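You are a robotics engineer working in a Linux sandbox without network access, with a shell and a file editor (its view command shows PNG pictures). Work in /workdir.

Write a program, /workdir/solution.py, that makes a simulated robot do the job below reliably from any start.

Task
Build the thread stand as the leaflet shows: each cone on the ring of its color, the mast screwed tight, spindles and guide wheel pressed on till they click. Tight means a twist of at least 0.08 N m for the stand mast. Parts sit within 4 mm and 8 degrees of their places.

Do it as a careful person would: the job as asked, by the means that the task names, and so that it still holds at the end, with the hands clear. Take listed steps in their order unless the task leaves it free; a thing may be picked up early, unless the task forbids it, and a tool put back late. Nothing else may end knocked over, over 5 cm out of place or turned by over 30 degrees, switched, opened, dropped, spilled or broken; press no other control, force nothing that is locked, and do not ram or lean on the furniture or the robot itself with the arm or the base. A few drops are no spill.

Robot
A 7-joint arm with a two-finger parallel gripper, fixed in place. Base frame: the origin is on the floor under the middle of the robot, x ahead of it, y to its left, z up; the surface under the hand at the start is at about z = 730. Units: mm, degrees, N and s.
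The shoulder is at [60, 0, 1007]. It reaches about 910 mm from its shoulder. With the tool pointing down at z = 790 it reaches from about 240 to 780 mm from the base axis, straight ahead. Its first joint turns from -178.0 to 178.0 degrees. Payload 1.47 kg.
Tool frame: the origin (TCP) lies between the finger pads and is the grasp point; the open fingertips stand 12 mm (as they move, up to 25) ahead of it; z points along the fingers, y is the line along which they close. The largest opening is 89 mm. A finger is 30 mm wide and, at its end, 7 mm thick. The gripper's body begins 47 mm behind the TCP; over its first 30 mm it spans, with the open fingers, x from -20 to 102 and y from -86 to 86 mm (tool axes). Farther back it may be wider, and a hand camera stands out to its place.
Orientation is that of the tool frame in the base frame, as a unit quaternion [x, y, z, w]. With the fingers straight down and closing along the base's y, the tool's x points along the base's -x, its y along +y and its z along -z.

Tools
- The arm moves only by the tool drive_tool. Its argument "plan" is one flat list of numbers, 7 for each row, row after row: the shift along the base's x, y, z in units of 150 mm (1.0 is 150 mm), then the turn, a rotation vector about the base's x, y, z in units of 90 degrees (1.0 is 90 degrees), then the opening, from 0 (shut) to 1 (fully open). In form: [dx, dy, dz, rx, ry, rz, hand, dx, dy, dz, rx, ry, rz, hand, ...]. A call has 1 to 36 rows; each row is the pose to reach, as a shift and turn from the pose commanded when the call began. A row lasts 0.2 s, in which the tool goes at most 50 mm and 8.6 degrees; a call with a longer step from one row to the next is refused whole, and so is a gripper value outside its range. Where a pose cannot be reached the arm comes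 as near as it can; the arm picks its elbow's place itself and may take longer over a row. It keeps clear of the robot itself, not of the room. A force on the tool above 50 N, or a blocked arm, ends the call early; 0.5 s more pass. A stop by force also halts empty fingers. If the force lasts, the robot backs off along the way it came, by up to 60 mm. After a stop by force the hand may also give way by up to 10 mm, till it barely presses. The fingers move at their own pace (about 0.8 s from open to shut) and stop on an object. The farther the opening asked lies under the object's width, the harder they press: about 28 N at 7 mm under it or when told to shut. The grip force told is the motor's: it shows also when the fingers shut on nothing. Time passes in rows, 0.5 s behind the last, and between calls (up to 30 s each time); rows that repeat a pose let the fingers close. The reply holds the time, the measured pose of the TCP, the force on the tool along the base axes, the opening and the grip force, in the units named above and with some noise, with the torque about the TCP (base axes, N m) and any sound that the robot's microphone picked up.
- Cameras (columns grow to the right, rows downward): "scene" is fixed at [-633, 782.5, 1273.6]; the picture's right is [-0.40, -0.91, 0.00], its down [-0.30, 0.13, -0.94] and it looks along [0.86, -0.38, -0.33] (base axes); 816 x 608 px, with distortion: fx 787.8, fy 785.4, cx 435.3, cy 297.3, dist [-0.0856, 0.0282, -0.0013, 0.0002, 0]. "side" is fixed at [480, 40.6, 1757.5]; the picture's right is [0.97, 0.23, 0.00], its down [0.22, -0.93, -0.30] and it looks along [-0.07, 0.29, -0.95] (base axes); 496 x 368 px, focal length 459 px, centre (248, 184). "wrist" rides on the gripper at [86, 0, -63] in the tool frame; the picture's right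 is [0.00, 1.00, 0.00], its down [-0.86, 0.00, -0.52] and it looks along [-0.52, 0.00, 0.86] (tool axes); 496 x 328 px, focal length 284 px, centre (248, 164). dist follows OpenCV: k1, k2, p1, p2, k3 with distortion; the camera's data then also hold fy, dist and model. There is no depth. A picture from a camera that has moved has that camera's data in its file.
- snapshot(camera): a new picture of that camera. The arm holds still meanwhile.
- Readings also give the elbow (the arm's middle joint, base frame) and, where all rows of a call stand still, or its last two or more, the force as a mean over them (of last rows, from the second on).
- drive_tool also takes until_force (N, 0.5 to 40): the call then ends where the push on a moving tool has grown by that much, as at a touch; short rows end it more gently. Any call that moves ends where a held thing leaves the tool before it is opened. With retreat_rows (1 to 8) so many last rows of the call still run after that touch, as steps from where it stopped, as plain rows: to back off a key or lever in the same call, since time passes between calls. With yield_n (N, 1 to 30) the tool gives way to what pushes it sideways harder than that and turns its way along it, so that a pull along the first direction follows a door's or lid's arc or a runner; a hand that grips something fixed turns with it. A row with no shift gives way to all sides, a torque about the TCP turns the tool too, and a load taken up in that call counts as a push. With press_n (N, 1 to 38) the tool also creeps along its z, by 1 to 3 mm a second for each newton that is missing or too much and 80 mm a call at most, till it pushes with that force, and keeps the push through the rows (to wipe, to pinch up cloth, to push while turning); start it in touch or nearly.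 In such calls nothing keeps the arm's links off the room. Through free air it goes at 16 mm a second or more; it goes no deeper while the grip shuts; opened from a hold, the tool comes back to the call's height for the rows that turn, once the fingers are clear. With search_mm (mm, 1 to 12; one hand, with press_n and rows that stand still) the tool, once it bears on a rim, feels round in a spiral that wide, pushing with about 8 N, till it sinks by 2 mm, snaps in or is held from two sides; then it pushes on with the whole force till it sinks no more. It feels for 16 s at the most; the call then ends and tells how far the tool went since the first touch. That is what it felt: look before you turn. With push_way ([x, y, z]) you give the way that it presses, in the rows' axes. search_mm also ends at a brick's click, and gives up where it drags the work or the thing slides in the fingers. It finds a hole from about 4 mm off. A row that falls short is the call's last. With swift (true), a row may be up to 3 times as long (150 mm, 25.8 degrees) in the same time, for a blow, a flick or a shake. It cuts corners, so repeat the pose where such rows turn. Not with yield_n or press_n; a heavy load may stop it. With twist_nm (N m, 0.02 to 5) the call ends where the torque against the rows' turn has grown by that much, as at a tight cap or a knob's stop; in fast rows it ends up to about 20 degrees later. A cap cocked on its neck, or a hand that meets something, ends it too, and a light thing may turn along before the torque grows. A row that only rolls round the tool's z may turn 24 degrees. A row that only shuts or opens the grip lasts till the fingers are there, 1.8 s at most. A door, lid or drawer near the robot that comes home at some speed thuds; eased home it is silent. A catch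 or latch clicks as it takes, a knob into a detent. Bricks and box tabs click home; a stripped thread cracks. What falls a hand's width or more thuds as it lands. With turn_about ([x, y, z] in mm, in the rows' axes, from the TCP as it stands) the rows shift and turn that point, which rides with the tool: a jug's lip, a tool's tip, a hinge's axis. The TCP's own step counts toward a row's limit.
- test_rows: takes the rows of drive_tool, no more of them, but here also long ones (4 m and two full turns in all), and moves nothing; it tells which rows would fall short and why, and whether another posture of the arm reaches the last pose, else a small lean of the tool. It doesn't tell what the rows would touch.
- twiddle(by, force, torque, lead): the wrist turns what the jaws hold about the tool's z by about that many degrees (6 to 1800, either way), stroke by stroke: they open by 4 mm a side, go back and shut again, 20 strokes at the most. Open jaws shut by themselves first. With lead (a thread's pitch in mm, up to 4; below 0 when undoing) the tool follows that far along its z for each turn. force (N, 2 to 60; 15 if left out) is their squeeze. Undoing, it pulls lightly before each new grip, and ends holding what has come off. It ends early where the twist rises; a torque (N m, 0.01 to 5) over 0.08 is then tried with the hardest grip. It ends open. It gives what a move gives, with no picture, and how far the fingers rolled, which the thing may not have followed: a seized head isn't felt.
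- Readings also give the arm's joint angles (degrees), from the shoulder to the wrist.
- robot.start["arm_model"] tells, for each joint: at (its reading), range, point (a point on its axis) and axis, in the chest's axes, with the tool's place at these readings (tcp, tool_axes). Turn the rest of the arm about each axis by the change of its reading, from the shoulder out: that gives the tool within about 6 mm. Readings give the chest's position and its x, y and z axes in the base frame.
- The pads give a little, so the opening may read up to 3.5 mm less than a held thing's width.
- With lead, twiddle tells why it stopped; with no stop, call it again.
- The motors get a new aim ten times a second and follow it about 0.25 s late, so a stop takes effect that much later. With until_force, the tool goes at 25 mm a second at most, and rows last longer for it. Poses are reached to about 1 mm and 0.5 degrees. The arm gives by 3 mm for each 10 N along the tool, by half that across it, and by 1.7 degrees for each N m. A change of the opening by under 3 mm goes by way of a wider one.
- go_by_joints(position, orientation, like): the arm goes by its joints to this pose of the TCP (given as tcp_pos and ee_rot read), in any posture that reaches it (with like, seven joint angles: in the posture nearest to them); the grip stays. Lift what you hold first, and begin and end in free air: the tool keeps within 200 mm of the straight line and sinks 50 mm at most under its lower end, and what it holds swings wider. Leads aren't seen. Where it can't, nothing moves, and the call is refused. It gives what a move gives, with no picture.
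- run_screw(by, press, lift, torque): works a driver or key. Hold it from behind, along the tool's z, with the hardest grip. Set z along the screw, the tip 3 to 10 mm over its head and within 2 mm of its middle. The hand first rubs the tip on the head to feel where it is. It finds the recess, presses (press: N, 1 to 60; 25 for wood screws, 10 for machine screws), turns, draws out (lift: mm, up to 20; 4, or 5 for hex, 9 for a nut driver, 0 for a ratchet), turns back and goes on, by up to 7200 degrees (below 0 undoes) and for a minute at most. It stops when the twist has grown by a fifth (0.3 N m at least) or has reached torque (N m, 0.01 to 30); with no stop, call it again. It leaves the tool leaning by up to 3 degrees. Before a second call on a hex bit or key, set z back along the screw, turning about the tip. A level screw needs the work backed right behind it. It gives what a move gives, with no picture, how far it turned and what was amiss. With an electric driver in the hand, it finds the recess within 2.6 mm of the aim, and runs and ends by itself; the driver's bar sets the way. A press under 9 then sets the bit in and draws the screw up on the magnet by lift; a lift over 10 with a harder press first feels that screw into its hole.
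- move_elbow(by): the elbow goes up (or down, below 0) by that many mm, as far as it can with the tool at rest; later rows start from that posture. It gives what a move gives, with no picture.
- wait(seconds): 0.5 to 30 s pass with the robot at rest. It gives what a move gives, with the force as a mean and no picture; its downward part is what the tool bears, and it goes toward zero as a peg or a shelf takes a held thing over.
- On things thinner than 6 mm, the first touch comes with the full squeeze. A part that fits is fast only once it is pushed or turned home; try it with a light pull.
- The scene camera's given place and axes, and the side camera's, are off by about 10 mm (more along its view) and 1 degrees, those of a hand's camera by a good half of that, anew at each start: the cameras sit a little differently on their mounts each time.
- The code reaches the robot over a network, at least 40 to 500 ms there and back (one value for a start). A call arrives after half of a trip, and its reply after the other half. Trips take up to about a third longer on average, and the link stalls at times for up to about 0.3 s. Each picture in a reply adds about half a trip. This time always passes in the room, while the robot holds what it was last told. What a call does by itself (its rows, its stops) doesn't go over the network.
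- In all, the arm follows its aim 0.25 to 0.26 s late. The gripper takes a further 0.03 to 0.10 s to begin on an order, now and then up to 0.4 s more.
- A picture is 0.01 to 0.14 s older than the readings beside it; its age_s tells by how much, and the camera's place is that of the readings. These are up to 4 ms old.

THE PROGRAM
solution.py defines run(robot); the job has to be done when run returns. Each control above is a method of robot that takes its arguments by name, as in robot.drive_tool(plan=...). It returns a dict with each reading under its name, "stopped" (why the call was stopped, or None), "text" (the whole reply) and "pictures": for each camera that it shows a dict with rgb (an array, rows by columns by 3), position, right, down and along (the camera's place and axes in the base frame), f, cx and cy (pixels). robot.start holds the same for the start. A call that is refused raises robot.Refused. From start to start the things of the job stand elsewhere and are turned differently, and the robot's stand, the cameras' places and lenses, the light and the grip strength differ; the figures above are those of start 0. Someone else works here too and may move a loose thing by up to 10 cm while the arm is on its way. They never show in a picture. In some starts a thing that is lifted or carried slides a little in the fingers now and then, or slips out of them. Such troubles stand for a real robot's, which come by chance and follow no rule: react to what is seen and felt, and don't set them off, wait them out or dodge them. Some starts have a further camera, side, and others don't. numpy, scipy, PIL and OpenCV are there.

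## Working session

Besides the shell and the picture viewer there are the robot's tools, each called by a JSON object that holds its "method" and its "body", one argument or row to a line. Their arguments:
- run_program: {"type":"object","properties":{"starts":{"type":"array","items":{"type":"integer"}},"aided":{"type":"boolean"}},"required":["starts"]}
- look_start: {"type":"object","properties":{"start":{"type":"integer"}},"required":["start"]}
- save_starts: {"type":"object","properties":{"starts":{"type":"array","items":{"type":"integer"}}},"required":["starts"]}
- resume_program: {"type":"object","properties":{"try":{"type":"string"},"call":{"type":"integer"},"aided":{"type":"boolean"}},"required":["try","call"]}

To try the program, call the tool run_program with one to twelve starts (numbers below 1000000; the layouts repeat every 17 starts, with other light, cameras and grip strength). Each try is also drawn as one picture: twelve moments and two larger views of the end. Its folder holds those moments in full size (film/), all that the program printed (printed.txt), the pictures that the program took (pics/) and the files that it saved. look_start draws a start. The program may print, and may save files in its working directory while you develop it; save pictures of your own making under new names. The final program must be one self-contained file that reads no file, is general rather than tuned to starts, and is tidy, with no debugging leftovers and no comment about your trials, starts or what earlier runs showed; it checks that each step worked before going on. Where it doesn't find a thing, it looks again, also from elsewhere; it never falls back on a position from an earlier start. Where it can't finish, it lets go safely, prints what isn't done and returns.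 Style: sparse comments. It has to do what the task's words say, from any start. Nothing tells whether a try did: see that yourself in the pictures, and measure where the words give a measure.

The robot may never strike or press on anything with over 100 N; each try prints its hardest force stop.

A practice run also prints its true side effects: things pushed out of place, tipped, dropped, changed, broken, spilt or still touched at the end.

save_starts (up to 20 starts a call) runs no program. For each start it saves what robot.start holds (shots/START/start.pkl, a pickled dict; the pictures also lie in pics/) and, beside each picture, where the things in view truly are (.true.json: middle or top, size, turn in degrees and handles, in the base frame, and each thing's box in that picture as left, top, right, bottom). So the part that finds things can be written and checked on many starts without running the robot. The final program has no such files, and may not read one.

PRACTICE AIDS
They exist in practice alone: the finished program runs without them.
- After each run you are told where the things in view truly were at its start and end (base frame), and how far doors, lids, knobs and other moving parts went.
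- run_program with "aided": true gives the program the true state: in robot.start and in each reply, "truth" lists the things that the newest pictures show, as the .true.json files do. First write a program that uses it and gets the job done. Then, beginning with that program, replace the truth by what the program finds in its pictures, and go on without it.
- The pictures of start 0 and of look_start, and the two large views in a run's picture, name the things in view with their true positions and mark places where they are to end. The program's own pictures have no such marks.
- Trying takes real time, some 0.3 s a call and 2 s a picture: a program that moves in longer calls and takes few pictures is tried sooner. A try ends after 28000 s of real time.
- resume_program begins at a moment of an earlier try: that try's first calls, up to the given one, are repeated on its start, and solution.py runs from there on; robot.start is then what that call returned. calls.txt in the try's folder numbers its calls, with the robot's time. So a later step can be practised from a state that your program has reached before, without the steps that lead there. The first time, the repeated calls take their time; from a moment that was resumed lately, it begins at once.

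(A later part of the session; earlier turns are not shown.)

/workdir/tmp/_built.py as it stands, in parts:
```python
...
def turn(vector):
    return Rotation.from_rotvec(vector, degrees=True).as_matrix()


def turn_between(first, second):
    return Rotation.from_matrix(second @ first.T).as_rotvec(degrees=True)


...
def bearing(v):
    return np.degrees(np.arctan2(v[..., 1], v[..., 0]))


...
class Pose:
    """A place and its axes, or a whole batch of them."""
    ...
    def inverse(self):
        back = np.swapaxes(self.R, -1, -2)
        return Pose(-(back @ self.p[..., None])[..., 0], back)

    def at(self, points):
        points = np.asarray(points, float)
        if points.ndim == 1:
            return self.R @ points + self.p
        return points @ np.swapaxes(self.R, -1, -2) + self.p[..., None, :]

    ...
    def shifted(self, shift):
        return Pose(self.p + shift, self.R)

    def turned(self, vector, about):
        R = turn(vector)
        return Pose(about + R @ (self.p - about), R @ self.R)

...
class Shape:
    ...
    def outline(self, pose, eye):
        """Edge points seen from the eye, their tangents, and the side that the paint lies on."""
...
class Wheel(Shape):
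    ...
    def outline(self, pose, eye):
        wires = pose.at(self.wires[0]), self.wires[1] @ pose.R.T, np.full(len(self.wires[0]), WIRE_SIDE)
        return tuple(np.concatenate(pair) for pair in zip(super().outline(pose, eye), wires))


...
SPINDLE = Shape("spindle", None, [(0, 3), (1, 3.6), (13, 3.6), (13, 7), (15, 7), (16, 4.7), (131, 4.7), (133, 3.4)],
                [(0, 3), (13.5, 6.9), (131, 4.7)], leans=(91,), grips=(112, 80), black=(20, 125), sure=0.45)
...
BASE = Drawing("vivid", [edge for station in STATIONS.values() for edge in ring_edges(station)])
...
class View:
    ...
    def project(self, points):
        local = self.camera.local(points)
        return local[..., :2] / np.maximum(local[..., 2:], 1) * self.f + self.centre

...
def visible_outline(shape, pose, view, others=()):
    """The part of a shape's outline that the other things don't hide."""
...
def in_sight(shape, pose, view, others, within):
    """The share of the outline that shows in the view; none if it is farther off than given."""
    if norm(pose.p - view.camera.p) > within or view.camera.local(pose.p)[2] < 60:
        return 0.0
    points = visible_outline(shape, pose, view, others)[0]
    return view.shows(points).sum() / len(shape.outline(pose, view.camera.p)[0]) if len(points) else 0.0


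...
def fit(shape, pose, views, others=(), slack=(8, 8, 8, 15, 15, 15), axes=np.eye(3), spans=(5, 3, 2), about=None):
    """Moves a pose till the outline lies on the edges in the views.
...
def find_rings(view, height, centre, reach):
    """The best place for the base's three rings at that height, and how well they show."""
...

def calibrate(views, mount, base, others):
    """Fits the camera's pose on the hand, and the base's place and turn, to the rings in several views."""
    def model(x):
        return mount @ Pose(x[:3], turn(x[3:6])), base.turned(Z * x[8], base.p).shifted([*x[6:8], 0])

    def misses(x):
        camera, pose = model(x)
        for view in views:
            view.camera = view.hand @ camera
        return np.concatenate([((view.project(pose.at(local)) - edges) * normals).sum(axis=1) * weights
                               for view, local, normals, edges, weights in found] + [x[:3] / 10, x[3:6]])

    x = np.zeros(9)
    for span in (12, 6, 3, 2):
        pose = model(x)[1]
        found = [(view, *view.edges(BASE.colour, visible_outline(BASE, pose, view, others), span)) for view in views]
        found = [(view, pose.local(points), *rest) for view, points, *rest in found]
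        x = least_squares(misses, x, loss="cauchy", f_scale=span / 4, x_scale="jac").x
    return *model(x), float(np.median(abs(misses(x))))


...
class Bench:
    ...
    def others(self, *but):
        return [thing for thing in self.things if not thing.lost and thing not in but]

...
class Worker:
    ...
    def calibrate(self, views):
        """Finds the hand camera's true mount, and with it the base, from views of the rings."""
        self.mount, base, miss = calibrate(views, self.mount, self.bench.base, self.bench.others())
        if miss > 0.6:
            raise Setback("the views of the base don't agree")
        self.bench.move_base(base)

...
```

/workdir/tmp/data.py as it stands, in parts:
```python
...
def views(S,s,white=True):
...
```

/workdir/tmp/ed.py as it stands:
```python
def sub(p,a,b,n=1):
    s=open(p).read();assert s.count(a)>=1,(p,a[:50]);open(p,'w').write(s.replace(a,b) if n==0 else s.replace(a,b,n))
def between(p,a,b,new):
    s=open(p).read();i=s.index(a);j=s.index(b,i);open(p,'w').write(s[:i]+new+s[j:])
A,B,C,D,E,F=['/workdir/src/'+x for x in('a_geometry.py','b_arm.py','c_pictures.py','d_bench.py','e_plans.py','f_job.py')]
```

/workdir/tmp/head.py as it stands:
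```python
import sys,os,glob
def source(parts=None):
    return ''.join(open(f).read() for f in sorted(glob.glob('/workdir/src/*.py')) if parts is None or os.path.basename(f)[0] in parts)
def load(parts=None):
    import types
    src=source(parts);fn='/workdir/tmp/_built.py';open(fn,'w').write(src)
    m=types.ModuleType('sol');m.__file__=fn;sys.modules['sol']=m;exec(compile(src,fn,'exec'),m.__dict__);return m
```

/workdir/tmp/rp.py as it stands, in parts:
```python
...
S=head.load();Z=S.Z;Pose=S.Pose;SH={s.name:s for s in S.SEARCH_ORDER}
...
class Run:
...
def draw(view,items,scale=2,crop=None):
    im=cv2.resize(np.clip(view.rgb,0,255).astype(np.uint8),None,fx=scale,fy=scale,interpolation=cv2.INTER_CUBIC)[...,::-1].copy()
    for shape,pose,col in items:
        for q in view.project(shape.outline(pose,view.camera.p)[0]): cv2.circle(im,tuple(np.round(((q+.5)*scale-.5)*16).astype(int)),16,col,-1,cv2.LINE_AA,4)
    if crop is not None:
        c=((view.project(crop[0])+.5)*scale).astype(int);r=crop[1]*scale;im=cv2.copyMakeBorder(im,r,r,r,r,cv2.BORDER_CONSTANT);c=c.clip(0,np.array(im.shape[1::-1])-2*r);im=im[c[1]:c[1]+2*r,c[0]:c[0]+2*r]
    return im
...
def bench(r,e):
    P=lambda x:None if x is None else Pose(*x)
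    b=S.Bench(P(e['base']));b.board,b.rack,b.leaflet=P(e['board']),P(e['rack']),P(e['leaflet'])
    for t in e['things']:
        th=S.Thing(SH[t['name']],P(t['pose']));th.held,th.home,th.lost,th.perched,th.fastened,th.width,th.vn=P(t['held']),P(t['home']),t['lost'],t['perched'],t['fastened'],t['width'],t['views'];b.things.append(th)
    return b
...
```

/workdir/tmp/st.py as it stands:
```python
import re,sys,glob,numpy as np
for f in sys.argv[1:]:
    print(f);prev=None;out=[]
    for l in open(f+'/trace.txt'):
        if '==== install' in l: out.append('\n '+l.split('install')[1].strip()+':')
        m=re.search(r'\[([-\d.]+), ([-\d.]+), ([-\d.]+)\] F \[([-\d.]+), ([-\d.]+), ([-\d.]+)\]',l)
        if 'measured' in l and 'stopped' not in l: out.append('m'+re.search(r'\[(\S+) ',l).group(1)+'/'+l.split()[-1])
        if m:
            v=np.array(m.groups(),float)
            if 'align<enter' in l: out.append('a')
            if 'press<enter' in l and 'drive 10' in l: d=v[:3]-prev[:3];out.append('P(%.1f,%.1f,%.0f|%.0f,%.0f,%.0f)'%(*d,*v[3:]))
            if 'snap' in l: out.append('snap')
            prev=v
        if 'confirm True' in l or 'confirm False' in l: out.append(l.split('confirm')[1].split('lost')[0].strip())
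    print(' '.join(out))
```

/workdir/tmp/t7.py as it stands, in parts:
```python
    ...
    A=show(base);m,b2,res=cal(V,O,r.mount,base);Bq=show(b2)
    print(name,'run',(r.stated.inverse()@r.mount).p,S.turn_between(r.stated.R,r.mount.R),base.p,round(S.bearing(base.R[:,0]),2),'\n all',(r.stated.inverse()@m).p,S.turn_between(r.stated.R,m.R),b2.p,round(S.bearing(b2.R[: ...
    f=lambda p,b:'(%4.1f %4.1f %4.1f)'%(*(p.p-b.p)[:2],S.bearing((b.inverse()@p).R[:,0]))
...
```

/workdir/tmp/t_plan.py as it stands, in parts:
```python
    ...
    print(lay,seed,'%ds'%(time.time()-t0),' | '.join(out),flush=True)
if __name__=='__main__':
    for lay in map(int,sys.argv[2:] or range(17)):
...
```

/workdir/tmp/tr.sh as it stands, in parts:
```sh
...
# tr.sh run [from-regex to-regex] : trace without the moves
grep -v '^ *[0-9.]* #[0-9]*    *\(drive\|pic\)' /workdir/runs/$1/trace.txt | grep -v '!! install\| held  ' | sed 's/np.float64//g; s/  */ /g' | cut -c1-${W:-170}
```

```bash
cd /workdir; python3 tmp/st.py runs/011_start4 runs/012_start1 runs/012_start13 runs/012_start3 | cut -c1-420
```

```text
runs/011_start4

 0 spindle: m2.0/-2.2 P(1.4,0.4,-4|2,-0,4) m3.9/-3.2 a a P(0.4,0.6,-4|-0,1,8) m2.6/-2.6 a P(1.5,0.6,-3|-0,0,8) m0.9/-1.7 a a P(-0.3,-0.6,-17|-4,-1,8) snap True lift -0.5 
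 1 spindle: m0.8/-0.9 a a a a P(0.0,-0.2,-17|2,0,-0) snap True lift -1.0 
 2 spindle: m0.4/-0.4 P(1.3,-0.9,-16|-3,-2,8) snap True lift -1.0 
 3 felt pad: m0.7/0.8 P(-0.3,1.0,-23|0,-0,0) True lift 1.0 
 4 felt pad: m0.8/0.8 a P(0.0,0.3,-20|0,-0,0) True lift 0.0 
 5 felt pad: m-0.1/0.3 P(-0.2,0.4,-21|0,-0,0) True lift 1.0 
 6 cone holder: m1.1/-0.5 a P(0.3,0.2,-24|0,0,0) True lift -0.5 
 7 cone holder: False lift 83.5 
 7 cone holder: 
 7 cone holder: m25.4/-60.3 a P(0.3,-0.4,-18|-0,-0,-0) True lift -1.0 
 8 cone holder: m-6.0/116.3 m-6.3/117.5 
 8 cone holder: m-23.5/60.7 a a a P(0.6,0.9,-8|-1,1,5) m-21.9/61.3 P(0.4,0.6,-9|0,2,-0) m-24.8/68.0 a a P(0.4,0.5,-16|1,-1,1) True lift -2.0 
 9 blue cone: m-0.0/0.5 P(0.1,-0.1,-23|-0,-0,-1) True lift -1.0 
 10 green cone: False lift 99.5 
 10 green cone: m9.9/0.8 P(0.0,-0.2,-21|1,-0,-0) True lift 0.0 
 11 gold cone: m-0.2/0.9 P(-0.3,0.1,-21|0,0,-0) True lift 1.0 
 12 retainer: m0.6/-0.2 P(0.0,0.6,-22|2,-3,1) True lift 0.5 
 13 retainer: m0.6/-0.1 a P(0.1,0.0,-21|0,0,0) True lift -0.5 
 14 retainer: m0.6/-0.1 P(0.9,0.0,-14|3,-0,1) m-0.9/0.4 P(0.4,0.4,-21|0,-0,0) True lift -0.5 
 15 mast: m0.0/0.2 a a a P(0.2,-0.2,-12|-2,0,5) True lift 0.0 
 16 guide wheel: m0.3/-2.7 a P(0.2,0.6,-17|-3,3,7) snap True lift -2.0
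runs/012_start1

 0 spindle: m-0.3/-0.3 a a a a a P(0.7,-0.8,-16|-3,-2,9) snap True lift 0.0 
 1 spindle: m0.4/-0.2 a P(0.5,0.1,-5|-2,-0,8) m-0.2/0.2 P(0.5,-0.8,-16|-3,-0,8) snap True lift -0.5 
 2 spindle: m0.1/-0.4 a P(0.5,-0.9,-17|-2,-1,8) snap True lift -0.5 
 3 felt pad: m0.8/-0.2 a P(-0.1,-0.1,-22|-0,0,0) True lift -0.5 
 4 felt pad: m-0.5/0.1 P(-0.5,-0.6,-21|0,-0,1) True lift -1.0 
 5 felt pad: m-0.4/1.1 a P(-0.3,-0.4,-21|-1,0,0) True lift -1.0 
 6 cone holder: m0.5/-0.8 P(0.7,0.2,-22|0,-0,-0) True lift 1.5 
 7 cone holder: m0.3/-0.4 a a P(0.6,0.2,-21|0,-0,-0) True lift -0.5 
 8 cone holder: m-8.3/14.5 P(0.9,-0.5,-14|2,-2,1) True lift -1.5 
 9 blue cone: m-2.4/1.1 P(0.6,-0.2,-23|1,-0,-1) True lift -2.0 
 10 green cone: m-0.9/0.8 P(0.1,-0.2,-21|-0,0,-1) True lift -0.2 
 11 gold cone: m-0.4/0.6 P(-0.3,-0.4,-21|-0,1,-0) True lift 0.0 
 12 retainer: m-10.0/0.6 a a a P(0.0,-0.4,-20|0,-2,1) True lift -0.5 
 13 retainer: m0.5/-0.2 P(-0.1,-0.8,-17|-2,-2,-0) True lift -1.5 
 14 retainer: m14.1/-29.9 a a a a P(0.0,-0.2,-7|-2,1,6) m14.8/-30.6 a P(0.2,-0.7,-6|-3,-1,6) m14.0/-30.0 a P(0.5,-0.8,-6|-2,-0,4) m14.6/-30.2 P(0.3,-0.4,-6|-1,0,4) m11.6/-29.1 P(1.2,1.0,-13|2,2,-0) m13.4/-29.6 a P(0.5,0.0,-6|-3,0,6) m14.5/-30.2 a P(0.6,-0.2,-4|-3,1,7) m14.5/-30.5 P(0.4,0.6,-6|0,1,4) m14.7/-30.5 a a P(-0.3,-1.5,-6|-0,-1,4) m15.0/-30.8 a a P(-0.3,0.4,-6|-1,0,6) m15.9/-31.9 P(1.0,-0.6,-3|-2,-0,5) m14.9/
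 15 mast: m0.0/0.2 a a P(-0.4,0.5,-12|-3,0,5) True lift 0.0 
 16 guide wheel: m1.7/-0.7 P(-0.4,-0.4,-17|-3,1,8) snap True lift -0.5
runs/012_start13

 0 spindle: m-1.4/-2.0 a P(1.1,1.6,-4|-2,-1,9) m-2.7/-1.3 a P(1.1,0.5,-4|0,-1,7) m-3.5/-0.9 a a P(0.5,1.1,-4|-1,-0,8) m-4.5/-0.3 a a P(1.3,0.8,-4|-0,-0,8) m-5.3/0.2 P(0.5,1.3,-4|-1,-1,10) m-6.6/1.0 a a a a a a a a a a P(-0.4,-1.5,-17|-3,-4,8) snap True lift -1.0 
 1 spindle: m-0.3/-2.1 a a a P(0.9,1.0,-3|-1,-0,7) m-1.7/-1.3 a a a P(-1.2,-0.2,-17|-5,-3,8) snap True lift -1.0 
 2 spindle: m-3.7/-4.1 a a a a P(1.3,1.4,-8|1,1,7) m-5.1/-1.0 a a a a a P(-1.3,-0.8,-19|-4,-2,6) snap True lift -0.5 
 3 felt pad: m-0.4/0.3 P(-0.4,-0.4,-24|-0,-0,-0) True lift 1.0 
 4 felt pad: m-1.7/0.1 P(-0.1,0.8,-22|-1,0,0) True lift -1.0 
 5 felt pad: m-1.8/0.3 a P(0.5,0.0,-22|-1,-0,-0) True lift 0.5 
 6 cone holder: m-1.5/-0.0 P(-1.1,0.4,-18|-2,1,0) True lift -0.5 
 7 cone holder: m-1.9/-0.2 a a P(-0.6,0.3,-22|-0,0,-0) True lift -1.5 
 8 cone holder: m-2.6/-0.0 a P(0.1,0.6,-7|-1,-0,4) m-3.0/0.3 a a a a a P(-0.4,1.1,-7|-1,0,4) m-3.6/2.5 a a P(-1.0,0.2,-10|0,1,-1) m-4.0/2.5 a P(0.3,0.8,-6|-2,-2,5) m-5.5/8.2 a a a a P(0.7,0.3,-4|-2,0,6) m-5.5/9.4 a a a P(0.4,0.7,-6|-1,0,5) m-6.9/12.2 P(0.1,1.1,-16|1,2,-0) True lift 0.5 
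 9 blue cone: 
 9 blue cone: 
 9 blue cone: 
 9 blue cone: 
 9 blue cone: 
 9 blue cone: 
 9 blue cone: 
 9 blue cone: 
 9 blue cone: 
 9 blue cone: 
 9 blue cone: 
 9 blue cone:
runs/012_start3

 0 spindle: m0.4/-0.4 a a a a a a a a a P(0.2,-0.7,-17|-2,-3,8) snap True lift 1.0 
 1 spindle: 
 1 spindle: m-0.4/0.3 a a a a a P(1.5,1.1,-5|-0,-1,8) m-0.5/0.4 P(0.6,-0.5,-16|-1,-3,5) snap True lift -0.5 
 2 spindle: m-4.0/5.1 m-4.0/5.1 a a a P(0.2,1.4,-12|-1,-2,8) m-2.2/4.1 a P(1.0,1.1,-5|-1,-2,8) m-3.3/4.6 a a a a a a P(1.4,-0.4,-17|2,-1,2) snap True lift 0.0 
 3 felt pad: m-0.2/-0.1 P(0.0,1.1,-27|-0,1,-1) True lift 0.0 
 4 felt pad: m-0.6/-0.3 P(0.2,-0.2,-24|0,0,0) True lift 1.0 
 5 felt pad: m-2.2/-0.0 a a P(-0.4,0.1,-23|0,0,-1) True lift -1.5 
 6 cone holder: m0.1/-0.7 a a a a a P(0.1,-0.3,-12|1,-2,1) m-0.8/0.4 a a P(-0.3,-1.2,-14|0,-2,0) True lift -2.0 
 7 cone holder: m-1.7/-0.5 a a P(0.4,-0.4,-9|-1,-2,4) m-3.2/-0.1 P(0.7,0.2,-7|-1,-1,4) m-2.5/2.9 a a a a P(0.1,-0.9,-13|1,1,-1) m-2.7/2.5 a P(0.8,0.2,-7|-0,-1,4) m-4.1/7.4 P(-0.2,0.2,-15|-0,-1,-0) True lift -1.0 
 8 cone holder: m-0.9/-0.6 a a a a a P(0.0,-0.2,-7|-2,-3,5) m-1.0/-0.6 P(0.1,-0.4,-11|0,-0,0) m-1.0/-0.6 a a P(0.7,0.3,-7|0,-1,5) m-2.0/-1.1 P(0.2,-0.5,-8|-1,-2,3) m-2.6/3.5 a P(-0.2,-0.7,-21|-1,1,-0) True lift 0.5 
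 9 blue cone:
```

```bash
cd /workdir; export OMP_NUM_THREADS=1 OPENBLAS_NUM_THREADS=1; cd tmp; python3 t7.py 012_start13 012_start1 | cut -c1-900
```

```text
012_start13 run [-3.11  2.69  5.36] [0.75 0.16 0.13] [443.17 370.88 761.  ] 44.75 
 all [-2.35  2.87  5.42] [ 0.98  0.17 -0.07] [443.36 370.88 761.  ] 45.03 res 0.139
s( 0.6 -0.2 -0.0)( 0.4 -0.6 -0.1) | s( 0.1 -0.0  0.0)( 0.0 -0.2 -0.0) | s(-0.3 -1.2 -0.0)( 0.1 -0.0 -0.0) | s( 0.4  0.6 -0.0)( 0.0 -0.2 -0.0) | s( 1.2 -0.4  0.1)(-0.0 -0.0 -0.0) | s(-0.1  0.0 -0.0)( 0.1  0.1 -0.0) | m0(-0.4  0.3 -0.0)(-0.3 -0.1 -0.1) | m0( 0.0  0.6 -0.0)( 0.1  0.2 -0.1) | m0(-0.1  0.6 -0.0)(-0.0  0.2 -0.1) | m1( 0.5  0.0 -0.1)( 0.1 -0.2 -0.1) | c1( 0.6  0.1 -0.0)( 0.2 -0.1 -0.0) | m2(-0.3 -0.1  0.0)(-0.3 -0.0 -0.0) | i3(-0.4 -0.9 -0.1)( 0.1 -0.1 -0.0) | c3( 0.1  0.3  0.0)( 0.2 -0.1 -0.0) | c4( 0.5 -0.1  0.1)(-0.1 -0.2  0.0) | c5( 0.3 -0.0  0.0)( 0.2  0.1 -0.0) | c6( 0.3  0.2  0.0)( 0.2  0.1  0.0) | c7( 0.4  0.1  0.1)(-0.2  0.1  0.0) | m8( 0.5 -0.2  0.0)( 0.3 -0.0 -0.0) | m8( 0.2 -0.1  0.1)( 0.1  0.1  0.0) | m8( 0.3 -0.1  0.0)( 0.2  0.0  0.0) | c8( 0.2  0.0  0.0)( 0.1  0.1  0.0)
012_start1 run [-3.92  3.23  3.12] [-0.46  0.23 -0.15] [524.79 -49.25 761.  ] -0.03 
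 all [-3.81  3.22  3.1 ] [-0.44  0.22 -0.17] [524.83 -49.21 761.  ] 0.0 res 0.112
s( 0.0 -0.1  0.0)(-0.1 -0.2  0.0) | s( 0.0  0.0 -0.0)(-0.0 -0.1 -0.0) | s( 0.3 -0.1 -0.0)( 0.3 -0.0 -0.0) | s( 0.0  0.2 -0.0)(-0.0  0.1  0.0) | s( 0.3 -0.3  0.0)(-0.0 -0.3  0.0) | s(-0.1  0.0  0.0)(-0.2  0.0  0.0) | m0( 0.0  0.2 -0.0)( 0.0  0.1 -0.0) | m1( 0.0  0.2  0.0)(-0.0  0.1  0.0) | c1( 0.1  0.1  0.0)( 0.0  0.1  0.0) | c2( 0.2  0.3  0.0)( 0.2  0.2  0.0) | m3( 0.1 -0.0  0.0)( 0.1 -0.2  0.0) | m4(-0.1  0.0 -0.0)(-0.1 -0.1 -0.0) | m5( 0.1  0.1  0.0)( 0.1  0.0  0.0) | m6( 0.1  0.2  0.0)( 0.1  0.1  0.0) | m8(-0.2  0.2  0.0)(-0.2  0.1  0.0) | c9( 0.4  0.1  0.1)( 0.4 -0.0  0.1) | c10( 0.3  0.1  0.0)( 0.2  0.0  0.0) | c11(-0.1  0.2  0.0)(-0.1  0.2  0.0)
```

```bash
cd /workdir; grep -n 'install 0' -A 70 runs/012_start13/trace.txt | sed 's/np.float64//g; s/  */ /g' | cut -c1-200 | head -60
```

```text
54: 92.2 #47 ==== install 0 spindle
55- 96.1 #49 drive 11 follow<travel<fetch<install [469.4, 185.4, 943.9] F [-0.7, -0.3, 0.3] gap 27.0 J3 18 J7 -66 
56- 96.1 #50 pic 16 picture<inspect<fetch<install
57- 96.1 #50 inspected spindle [469.1 185.1 744.0] tilt 0.0@-172 mid [469.1 185.1 810.5]
58- 100.2 #52 drive 4 follow<travel<pick<fetch [469.7, 183.6, 913.6] F [0.4, 0.4, -0.7] gap 27.0 J3 18 J7 -58 
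59- 103.0 #53 drive 5 {'until_force': 5} follow<lower<pick<fetch [469.0, 185.6, 867.2] F [0.2, -1.3, 0.4] gap 27.0 J3 18 J7 -56 
60- 104.5 #54 drive 2 set_opening<pick<fetch<install [468.9, 185.6, 867.1] F [0.3, 1.1, -0.2] gap 9.7 J3 18 J7 -56 
61- 105.9 #55 drive 4 follow<move<rise<pick [469.5, 186.3, 895.6] F [-0.8, 0.6, 0.1] gap 9.7 J3 18 J7 -57 
62- 105.9 #55 picked spindle cost 0.8 width 9.4 gap 9.7 tool tilt 0 [-0.6 0.0 123.1] lean 0.1
63- 110.0 #57 drive 16 follow<travel<deliver<install [484.9, 411.4, 905.0] F [-0.6, 0.6, -0.2] gap 9.7 J3 24 J7 -22 
64- 110.0 #57 held [-0.6 0.0 123.1] lean 0.1
65- 110.0 #58 pic 17 picture<measure<deliver<install
66- 110.0 #58 measured [-1.4 -0.5 122.9] lean -2.0
67- 112.2 #59 drive 5 {'until_force': 4} follow<move<enter<deliver [487.3, 417.2, 887.9] F [0.1, -0.1, -0.9] gap 9.7 J3 23 J7 -21 
68- 113.1 #60 drive 1 follow<align<enter<deliver [486.1, 417.2, 887.9] F [0.3, -0.4, -0.5] gap 9.7 J3 23 J7 -21 
69- 115.8 #61 drive 10 {'press_n': 8} press<enter<deliver<install [487.2, 418.8, 883.9] F [-1.7, -0.9, 8.8] gap 9.7 J3 23 J7 -21 
70- 117.4 #62 drive 5 follow<move<rise<enter [485.4, 417.7, 900.2] F [0.4, 0.4, -0.7] gap 9.7 J3 23 J7 -21 
71- 117.4 #62 held [-1.4 -0.5 123.0] lean -2.0
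72- 117.4 #63 pic 18 picture<measure<enter<deliver
73- 117.4 #63 measured [-2.7 -0.5 122.9] lean -1.3
74- 119.4 #64 drive 4 {'until_force': 4} follow<move<enter<deliver [487.4, 417.0, 888.3] F [0.5, -0.7, -1.2] gap 9.7 J3 23 J7 -21 
75- 120.3 #65 drive 1 follow<align<enter<deliver [486.2, 417.4, 888.2] F [0.4, -0.3, 0.4] gap 9.7 J3 23 J7 -21 
76- 123.0 #66 drive 10 {'press_n': 8} press<enter<deliver<install [487.3, 417.9, 884.0] F [0.0, -0.9, 7.4] gap 9.7 J3 23 J7 -21 
77- 124.6 #67 drive 5 follow<move<rise<enter [487.4, 415.5, 900.1] F [0.7, 0.1, -0.8] gap 9.7 J3 23 J7 -22 
78- 124.6 #67 held [-2.7 -0.5 123.1] lean -1.3
79- 124.6 #68 pic 19 picture<measure<enter<deliver
80- 124.6 #68 measured [-3.5 -0.4 123.0] lean -0.9
81- 126.6 #69 drive 4 {'until_force': 4} follow<move<enter<deliver [484.5, 417.1, 888.6] F [-0.9, 1.1, 1.2] gap 9.7 J3 23 J7 -21 
82- 127.4 #70 drive 1 follow<align<enter<deliver [484.3, 416.2, 888.7] F [-0.2, -0.2, 0.3] gap 9.7 J3 23 J7 -21 
83- 128.3 #71 drive 1 follow<align<enter<deliver [485.6, 415.8, 887.6] F [-0.6, 0.5, 0.0] gap 9.7 J3 23 J7 -21 
84- 130.9 #72 drive 10 {'press_n': 8} press<enter<deliver<install [486.1, 416.9, 884.0] F [-0.8, -0.2, 8.1] gap 9.7 J3 23 J7 -21 
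85- 132.6 #73 drive 5 follow<move<rise<enter [486.0, 415.9, 899.8] F [-0.1, 0.0, -0.2] gap 9.7 J3 23 J7 -21 
86- 132.6 #73 held [-3.5 -0.4 123.1] lean -0.9
87- 132.6 #74 pic 20 picture<measure<enter<deliver
88- 132.6 #74 measured [-4.5 -0.6 122.9] lean -0.3
89- 134.6 #75 drive 4 {'until_force': 4} follow<move<enter<deliver [486.2, 417.4, 887.9] F [-0.1, -0.3, -0.7] gap 9.7 J3 23 J7 -21 
90- 135.4 #76 drive 1 follow<align<enter<deliver [486.3, 417.6, 888.2] F [-0.3, -0.6, -0.7] gap 9.7 J3 23 J7 -21 
91- 136.3 #77 drive 1 follow<align<enter<deliver [486.5, 418.7, 888.4] F [0.3, 0.5, 0.0] gap 9.7 J3 23 J7 -21 
92- 138.9 #78 drive 10 {'press_n': 8} press<enter<deliver<install [487.8, 419.5, 884.1] F [-0.4, -0.4, 8.3] gap 9.7 J3 23 J7 -21 
93- 140.6 #79 drive 5 follow<move<rise<enter [487.4, 418.2, 900.7] F [-0.1, 0.0, -0.4] gap 9.7 J3 24 J7 -22 
94- 140.6 #79 held [-4.5 -0.6 123.1] lean -0.3
95- 140.6 #80 pic 21 picture<measure<enter<deliver
96- 140.6 #80 measured [-5.3 -0.5 123.0] lean 0.2
97- 142.6 #81 drive 4 {'until_force': 4} follow<move<enter<deliver [487.4, 415.8, 887.9] F [-0.4, -0.3, -0.3] gap 9.7 J3 23 J7 -22 
98- 145.2 #82 drive 10 {'press_n': 8} press<enter<deliver<install [487.9, 417.1, 883.9] F [-1.4, -0.8, 9.5] gap 9.7 J3 23 J7 -22 
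99- 146.9 #83 drive 5 follow<move<rise<enter [486.6, 416.2, 900.2] F [-0.6, 0.4, 0.8] gap 9.7 J3 24 J7 -22 
100- 146.9 #83 held [-5.3 -0.5 122.9] lean 0.2
101- 146.9 #84 pic 22 picture<measure<enter<deliver
102- 146.9 #84 measured [-6.6 -0.5 122.8] lean 1.0
103- 148.9 #85 drive 4 {'until_force': 4} follow<move<enter<deliver [485.8, 417.7, 886.5] F [-0.2, 0.2, -0.1] gap 9.7 J3 23 J7 -22 
104- 149.7 #86 drive 1 follow<align<enter<deliver [484.9, 416.5, 888.1] F [0.1, -0.5, -0.3] gap 9.7 J3 24 J7 -22 
105- 150.6 #87 drive 1 follow<align<enter<deliver [484.5, 415.1, 888.9] F [0.1, -0.3, -0.5] gap 9.7 J3 24 J7 -22 
106- 151.4 #88 drive 1 follow<align<enter<deliver [484.4, 415.1, 888.7] F [-0.1, -0.2, 0.1] gap 9.7 J3 24 J7 -22 
107- 152.3 #89 drive 1 follow<align<enter<deliver [483.7, 415.9, 887.8] F [-1.3, -0.8, 0.0] gap 9.7 J3 24 J7 -22 
108- 153.1 #90 drive 1 follow<align<enter<deliver [484.0, 416.1, 888.1] F [0.3, 0.8, 0.1] gap 9.7 J3 24 J7 -22 
109- 154.0 #91 drive 1 follow<align<enter<deliver [484.0, 416.1, 888.2] F [-0.6, -0.1, 0.3] gap 9.7 J3 24 J7 -22 
110- 154.8 #92 drive 1 follow<align<enter<deliver [485.4, 415.8, 887.8] F [0.4, 0.9, 0.5] gap 9.7 J3 24 J7 -22 
111- 155.7 #93 drive 1 follow<align<enter<deliver [485.2, 415.9, 887.9] F [1.1, -0.3, 0.1] gap 9.7 J3 24 J7 -22 
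112- 156.5 #94 drive 1 follow<align<enter<deliver [484.1, 416.8, 888.3] F [0.6, 0.5, 0.5] gap 9.7 J3 24 J7 -22 
113- 157.4 #95 drive 1 follow<align<enter<deliver [484.6, 416.4, 888.1] F [-0.1, 0.0, -0.4] gap 9.7 J3 24 J7 -22 
```

```bash
cd /workdir; cat runs/012_start13/printed.txt | head -30; ls runs/012_start13; ls shots/13; python3 - <<'E'
import json,glob
for f in glob.glob('/workdir/shots/13/pics/*side*.true.json')+glob.glob('/workdir/shots/13/pics/*scene*.true.json'):
    d=json.load(open(f))
    for t in (d if isinstance(d,list) else d.get('things',d)): print({k:v for k,v in t.items() if k!='box'})
    break
E
```

```text
Trying again: there is no clear way for the hand.
Trying again: there is no clear way for the hand.
Trying again: there is no clear way for the hand.
Trying again: there is no clear way for the hand.
Trying again: there is no clear way for the hand.
Trying again: there is no clear way for the hand.
Trying again: there is no clear way for the hand.
Trying again: there is no clear way for the hand.
Trying again: there is no clear way for the hand.
Trying again: there is no clear way for the hand.
Trying again: there is no clear way for the hand.
Trying again: there is no clear way for the hand.
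Not finished: a step kept failing. Still to be fitted: blue cone, green cone, gold cone, retainer, retainer, retainer, mast, guide wheel.
calls.txt
events.pkl
film
film.png
pics
printed.txt
solution.py
trace.txt
pics
start.pkl
{'name': 'felt pad', 'centre': [252.0, 274.0, 735.0], 'size': [54.0, 54.0, 10.0], 'yaw': -106.0, 'tilt': 0, 'foot_top_z': [730.0, 740.0]}
{'name': 'cone holder', 'centre': [118.0, 397.0, 750.0], 'size': [30.0, 30.0, 40.0], 'yaw': 4.0, 'tilt': 0, 'foot_top_z': [730.0, 770.0]}
{'name': 'gold thread cone', 'centre': [365.0, 557.0, 783.0], 'size': [56.0, 56.0, 85.0], 'yaw': -119.0, 'tilt': 0, 'foot_top_z': [741.0, 826.0]}
{'name': 'cone retainer', 'centre': [296.0, 218.0, 737.0], 'size': [27.0, 27.0, 14.0], 'yaw': -11.0, 'tilt': 0, 'foot_top_z': [730.0, 744.0]}
{'name': 'felt pad', 'centre': [195.0, 446.0, 746.0], 'size': [54.0, 54.0, 10.0], 'yaw': 118.0, 'tilt': 0, 'foot_top_z': [741.0, 751.0]}
{'name': 'cone holder', 'centre': [353.0, 255.0, 761.0], 'size': [30.0, 30.0, 40.0], 'yaw': -57.0, 'tilt': 0, 'foot_top_z': [741.0, 781.0]}
{'name': 'green thread cone', 'centre': [265.0, 640.0, 783.0], 'size': [56.0, 56.0, 85.0], 'yaw': -45.0, 'tilt': 0, 'foot_top_z': [741.0, 826.0]}
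{'name': 'cone retainer', 'centre': [460.0, 82.0, 737.0], 'size': [27.0, 27.0, 14.0], 'yaw': -126.0, 'tilt': 0, 'foot_top_z': [730.0, 744.0]}
{'name': 'felt pad', 'centre': [320.0, 457.0, 746.0], 'size': [54.0, 54.0, 10.0], 'yaw': -45.0, 'tilt': 0, 'foot_top_z': [741.0, 751.0]}
{'name': 'cone holder', 'centre': [409.0, 213.0, 761.0], 'size': [30.0, 30.0, 40.0], 'yaw': 24.0, 'tilt': 0, 'foot_top_z': [741.0, 781.0]}
{'name': 'blue thread cone', 'centre': [29.0, 435.0, 753.0], 'size': [56.0, 56.0, 85.0], 'yaw': -43.0, 'tilt': 98, 'foot_top_z': [709.0, 798.0]}
{'name': 'cone retainer', 'centre': [523.0, 18.0, 737.0], 'size': [27.0, 27.0, 14.0], 'yaw': 170.0, 'tilt': 0, 'foot_top_z': [730.0, 744.0]}
{'name': 'cone spindle', 'centre': [536.0, 253.0, 810.0], 'size': [14.0, 14.0, 133.0], 'yaw': -45.0, 'tilt': 0, 'foot_top_z': [744.0, 877.0]}
{'name': 'cone spindle', 'centre': [502.0, 219.0, 810.0], 'size': [14.0, 14.0, 133.0], 'yaw': -45.0, 'tilt': 0, 'foot_top_z': [744.0, 877.0]}
{'name': 'cone spindle', 'centre': [468.0, 185.0, 810.0], 'size': [14.0, 14.0, 133.0], 'yaw': -45.0, 'tilt': 0, 'foot_top_z': [744.0, 877.0]}
{'name': 'stand mast', 'centre': [598.0, 315.0, 836.0], 'size': [25.0, 25.0, 191.0], 'yaw': -45.0, 'tilt': 0, 'foot_top_z': [741.0, 932.0]}
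```

```bash
cd /workdir/tmp; export OMP_NUM_THREADS=1 OPENBLAS_NUM_THREADS=1; python3 - <<'E'
from ed import *
between(C,'def calibrate(views','    x = np.zeros(9)','''def calibrate(views, mount, base, others):
    """Fits the camera's pose on the hand, and the base's place and turn, to the rings in several views."""
    def model(x):
        camera = mount @ Pose(x[:3], turn(x[3:6]))
        for view in views:
            view.camera = view.hand @ camera
        return camera, base.turned(Z * x[8], base.p).shifted([*x[6:8], 0])

    def misses(x):
        pose = model(x)[1]
        return np.concatenate([((view.project(pose.at(local)) - edges) * normals).sum(axis=1) * weights
                               for view, local, normals, edges, weights in found])

    def residuals(x, scale):
        miss = misses(x)
        return np.r_[np.sign(miss) * scale * np.sqrt(np.log1p((miss / scale) ** 2)), x[:3] / 2, 3 * x[3:6]]

''')
sub(C,'''        found = [(view, *view.edges(BASE.colour, visible_outline(BASE, pose, view, others), span)) for view in views]
''','''        found = [(view, *view.edges(BASE.colour, visible_outline(BASE, pose, view, others), span)) for view in views
                 if in_sight(BASE, pose, view, others, 520) > 0.4]
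''')
sub(C,'least_squares(misses, x, loss="cauchy", f_scale=span / 4, x_scale="jac").x','least_squares(residuals, x, args=(span / 4,), x_scale="jac").x')
E
cat > t9.py <<'E'
from rp import *
np.set_printoptions(precision=2)
for name in sys.argv[1:]:
    r=Run(name);E=r.ev['list'];base=Pose(*E[0]['base']);n=E[0]['pic']+1;b=bench(r,E[0])
    def rep(t,m,b2,res): print(name,t,(r.stated.inverse()@m).p,S.turn_between(r.stated.R,m.R),b2.p,round(S.bearing(b2.R[:,0]),2),'res %.3f'%res)
    rep('run  ',r.mount,base,0)
    V=[r.view(k,r.stated) for k in range(1,n)]
    found=[S.find_rings(v,761,base.p,150)[1] for v in V[:3]];b0=Pose(np.mean([f.p for f in found],0),found[0].R)
    m,b1,res=S.calibrate(V[:3],r.stated,b0,[]);rep('first',m,b1,res)
    m,b1,res=S.calibrate(V[:-2],m,b1,[]);rep('surv ',m,b1,res)
    m,b1,res=S.calibrate(V,m,b1,b.others());rep('final',m,b1,res)
E
python3 t9.py 012_start13 012_start1 012_start3 012_start5; python3 t7.py 012_start3 012_start5 | cut -c1-100 | grep all
```

```text
012_start13 run   [-3.11  2.69  5.36] [0.75 0.16 0.13] [443.17 370.88 761.  ] 44.75 res 0.000
012_start13 first [-3.11  3.61  5.39] [0.76 0.33 0.05] [443.31 370.88 761.  ] 44.82 res 0.055
012_start13 surv  [-2.26  2.85  5.27] [ 0.98  0.17 -0.06] [443.43 370.77 761.  ] 45.0 res 0.091
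012_start13 final [-2.63  2.63  5.34] [ 0.94  0.14 -0.08] [443.32 370.81 761.  ] 45.02 res 0.126
012_start1 run   [-3.92  3.23  3.12] [-0.46  0.23 -0.15] [524.79 -49.25 761.  ] -0.03 res 0.000
012_start1 first [-2.85  2.87  2.93] [-0.32  0.16 -0.03] [524.8  -49.29 761.  ] -0.11 res 0.060
012_start1 surv  [-3.92  2.56  3.14] [-0.45  0.13 -0.2 ] [524.9  -49.29 761.  ] 0.02 res 0.071
012_start1 final [-3.94  3.14  3.14] [-0.46  0.21 -0.19] [524.82 -49.26 761.  ] 0.02 res 0.084
012_start3 run   [0.02 0.03 9.55] [-0.34  0.12  0.31] [477.6  407.25 761.  ] 45.12 res 0.000
012_start3 first [ 0.33 -0.86  9.24] [-0.2  -0.02  0.09] [477.56 407.59 761.  ] 45.38 res 0.122
012_start3 surv  [-0.17 -0.72  9.51] [-0.42 -0.01  0.43] [477.55 407.43 761.  ] 44.99 res 0.118
012_start3 final [-0.1  -0.26  9.45] [-0.42  0.05  0.44] [477.57 407.34 761.  ] 44.97 res 0.135
012_start5 run   [-0.89  5.73  4.57] [-0.3   0.07  0.78] [525.37  49.56 761.  ] -0.65 res 0.000
012_start5 first [-1.33  5.83  4.37] [-0.13  0.09 -0.03] [525.31  49.72 761.  ] 0.19 res 0.053
012_start5 surv  [-1.41  5.92  4.35] [-0.19  0.1   0.15] [525.28  49.69 761.  ] 0.01 res 0.066
012_start5 final [-1.17  5.78  4.36] [-0.16  0.08  0.16] [525.31  49.62 761.  ] -0.01 res 0.084
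 all [-0.09 -0.49  9.54] [-0.42  0.02  0.44] [477.59 407.36 761.  ] 45.01 res 0.177
 all [-1.25  5.64  4.6 ] [-0.19  0.07  0.16] [525.4   49.62 761.  ] -0.03 res 0.111
```

```bash
cd /workdir/tmp; export OMP_NUM_THREADS=1 OPENBLAS_NUM_THREADS=1; cat > t10.py <<'E'
from rp import *
np.set_printoptions(precision=2)
def recal(r):
    E=r.ev['list'];base=Pose(*E[0]['base']);n=E[0]['pic']+1;b=bench(r,E[0])
    V=[r.view(k,r.stated) for k in range(1,n)]
    m,b1,res=S.calibrate(V[:-2],r.mount,base,[]);m,b1,res=S.calibrate(V,m,b1,b.others());r.mount=m;r.base=b1
if __name__=='__main__':
  for name in sys.argv[1:]:
    r=Run(name);recal(r);E=r.ev['list'];seen=set()
    for k,e in enumerate(E):
        if e['kind']=='measure' and e['done']<3 and e['done'] not in seen:
            seen.add(e['done']);v=r.view(e['pic']+1);t=e['things'][e['index']];h=Pose(*t['held']);pose=v.hand@h
            pts,nor,fo,w=v.edges(None,S.SPINDLE.outline(pose,v.camera.p),4)
            loc=pose.local(pts);yy=v.hand.local(pts)[:,1];d=((fo-v.project(pts))*nor).sum(1)*np.sign(nor[:,0])
            out=[]
            for lo in(18,45,70,95):
                m=(loc[:,2]>lo)&(loc[:,2]<lo+25);L,R=m&(yy<0),m&(yy>0)
                if L.any() and R.any(): out.append('z%d grow %.2f shift %.2f'%(lo,(np.median(d[R])-np.median(d[L]))/2,(np.median(d[R])+np.median(d[L]))/2))
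            m=(loc[:,2]>125);dd=((fo-v.project(pts))*nor).sum(1)*np.sign(nor[:,1])
            print(name,e['done'],h.p,' | '.join(out),'top',dd[m&(abs(nor[:,1])>.7)],'foot',dd[(loc[:,2]<1)&(abs(nor[:,1])>.7)],'collar',dd[(abs(loc[:,2]-13.5)<.1)&(abs(nor[:,1])>.7)])
E
python3 t10.py 012_start13 012_start1 012_start3
```

```text
012_start13 0 [ -0.59   0.   123.1 ] z18 grow -0.38 shift -0.30 | z45 grow -0.03 shift -0.43 | z70 grow -0.17 shift -0.30 top [-0.06 -0.02  2.59] foot [1.38 1.26 1.03 1.35 1.41] collar [-1.29 -0.86  1.04  1.74 -0.21]
012_start13 1 [  0.5  -0.  123.9] z18 grow -0.61 shift -0.26 | z45 grow -0.03 shift -0.48 | z70 grow -0.08 shift -0.22 top [ 1.52  0.74 -0.5 ] foot [1.31 1.14 0.85 1.25 1.33] collar [-1.28 -1.04  0.77  1.67 -0.22]
012_start13 2 [ -1.3  -0.  123.9] z18 grow -0.02 shift -0.65 | z45 grow 0.00 shift -0.51 | z70 grow 0.07 shift -0.33 top [1.18] foot [ 1.54  1.42 -1.01  1.47  1.55] collar [-1.07 -0.65  0.86  1.9  -0.14]
012_start1 0 [ -0.22   0.   124.  ] z18 grow -0.35 shift 1.77 | z45 grow 0.19 shift 2.14 | z70 grow 0.04 shift 2.43 top [ 1.42 -0.86  1.53] foot [ 0.33  0.57  0.85 -0.76 -0.03] collar [-2.38  0.88  1.55 -1.1  -2.68]
012_start1 1 [  0.32   0.   123.3 ] z18 grow -0.32 shift 1.89 | z45 grow 0.06 shift 2.25 | z70 grow 0.19 shift 2.41 top [ 1.23 -1.22  0.96] foot [ 0.13  0.56  0.87 -0.97 -0.4 ] collar [-2.47  0.8   1.5  -0.99 -2.94]
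012_start1 2 [  0.08  -0.   123.5 ] z18 grow 0.05 shift 1.59 | z45 grow 0.13 shift 1.96 | z70 grow 0.16 shift 2.08 top [ 0.86 -1.05  0.65] foot [ 0.03  0.41  0.52 -0.85 -0.49] collar [-2.72 -0.53  1.14 -0.69 -2.78]
012_start3 0 [  0.84   0.   123.4 ] z18 grow -0.62 shift 1.41 | z45 grow 0.12 shift 1.37 | z70 grow -0.09 shift 1.62 top [2.15 3.11 0.01 1.58] foot [ 0.75  0.82  0.83 -0.18  0.41] collar [-2.21 -0.9   1.52  0.22 -2.31]
012_start3 1 [ -0.29   0.   123.2 ] z18 grow -0.25 shift 1.69 | z45 grow 0.29 shift 1.75 | z70 grow 0.27 shift 1.87 top [-0.59 -1.09] foot [-0.87 -0.38 -0.19 -1.02 -0.93] collar [-2.06 -1.5   1.04 -1.07 -3.05]
012_start3 2 [  0.97   0.   122.6 ] z18 grow 0.12 shift 1.71 | z45 grow 0.15 shift 1.82 | z70 grow 0.26 shift 1.82 top [-0.27 -0.98] foot [ 0.08  1.57  1.44 -0.61  0.04] collar [-1.2  -0.4   1.94 -0.71  1.35]
```

```bash
cd /workdir/tmp; export OMP_NUM_THREADS=1 OPENBLAS_NUM_THREADS=1; cat > t11.py <<'E'
from t10 import *
ims=[]
for name in sys.argv[1:]:
    r=Run(name);recal(r);E=r.ev['list']
    e=[e for e in E if e['kind']=='measure' and e['done']==1][0];v=r.view(e['pic']+1);t=e['things'][e['index']];h=Pose(*t['held'])
    pose=S.fit(S.SPINDLE,v.hand@h,[v],slack=(.05,2,.05,.1,4,15),axes=v.hand.R,about=v.hand.at(Z*12))
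    print(v.hand.inverse().at(pose.p))
    v.rgb=255*(np.clip(v.rgb,0,255)/255)**.7
    ims.append(np.hstack([draw(v,it,8,(pose.at(Z*z),24)) for z in(8,128) for it in([],[(S.SPINDLE,pose,(0,0,255))])]))
cv2.imwrite('/tmp/o.png',np.vstack(ims))
E
python3 t11.py 012_start13 012_start1 012_start3
```

```text
[ -0.54  -0.22 123.9 ]
[  0.51   1.25 123.3 ]
[ -0.3    0.93 123.2 ]
```

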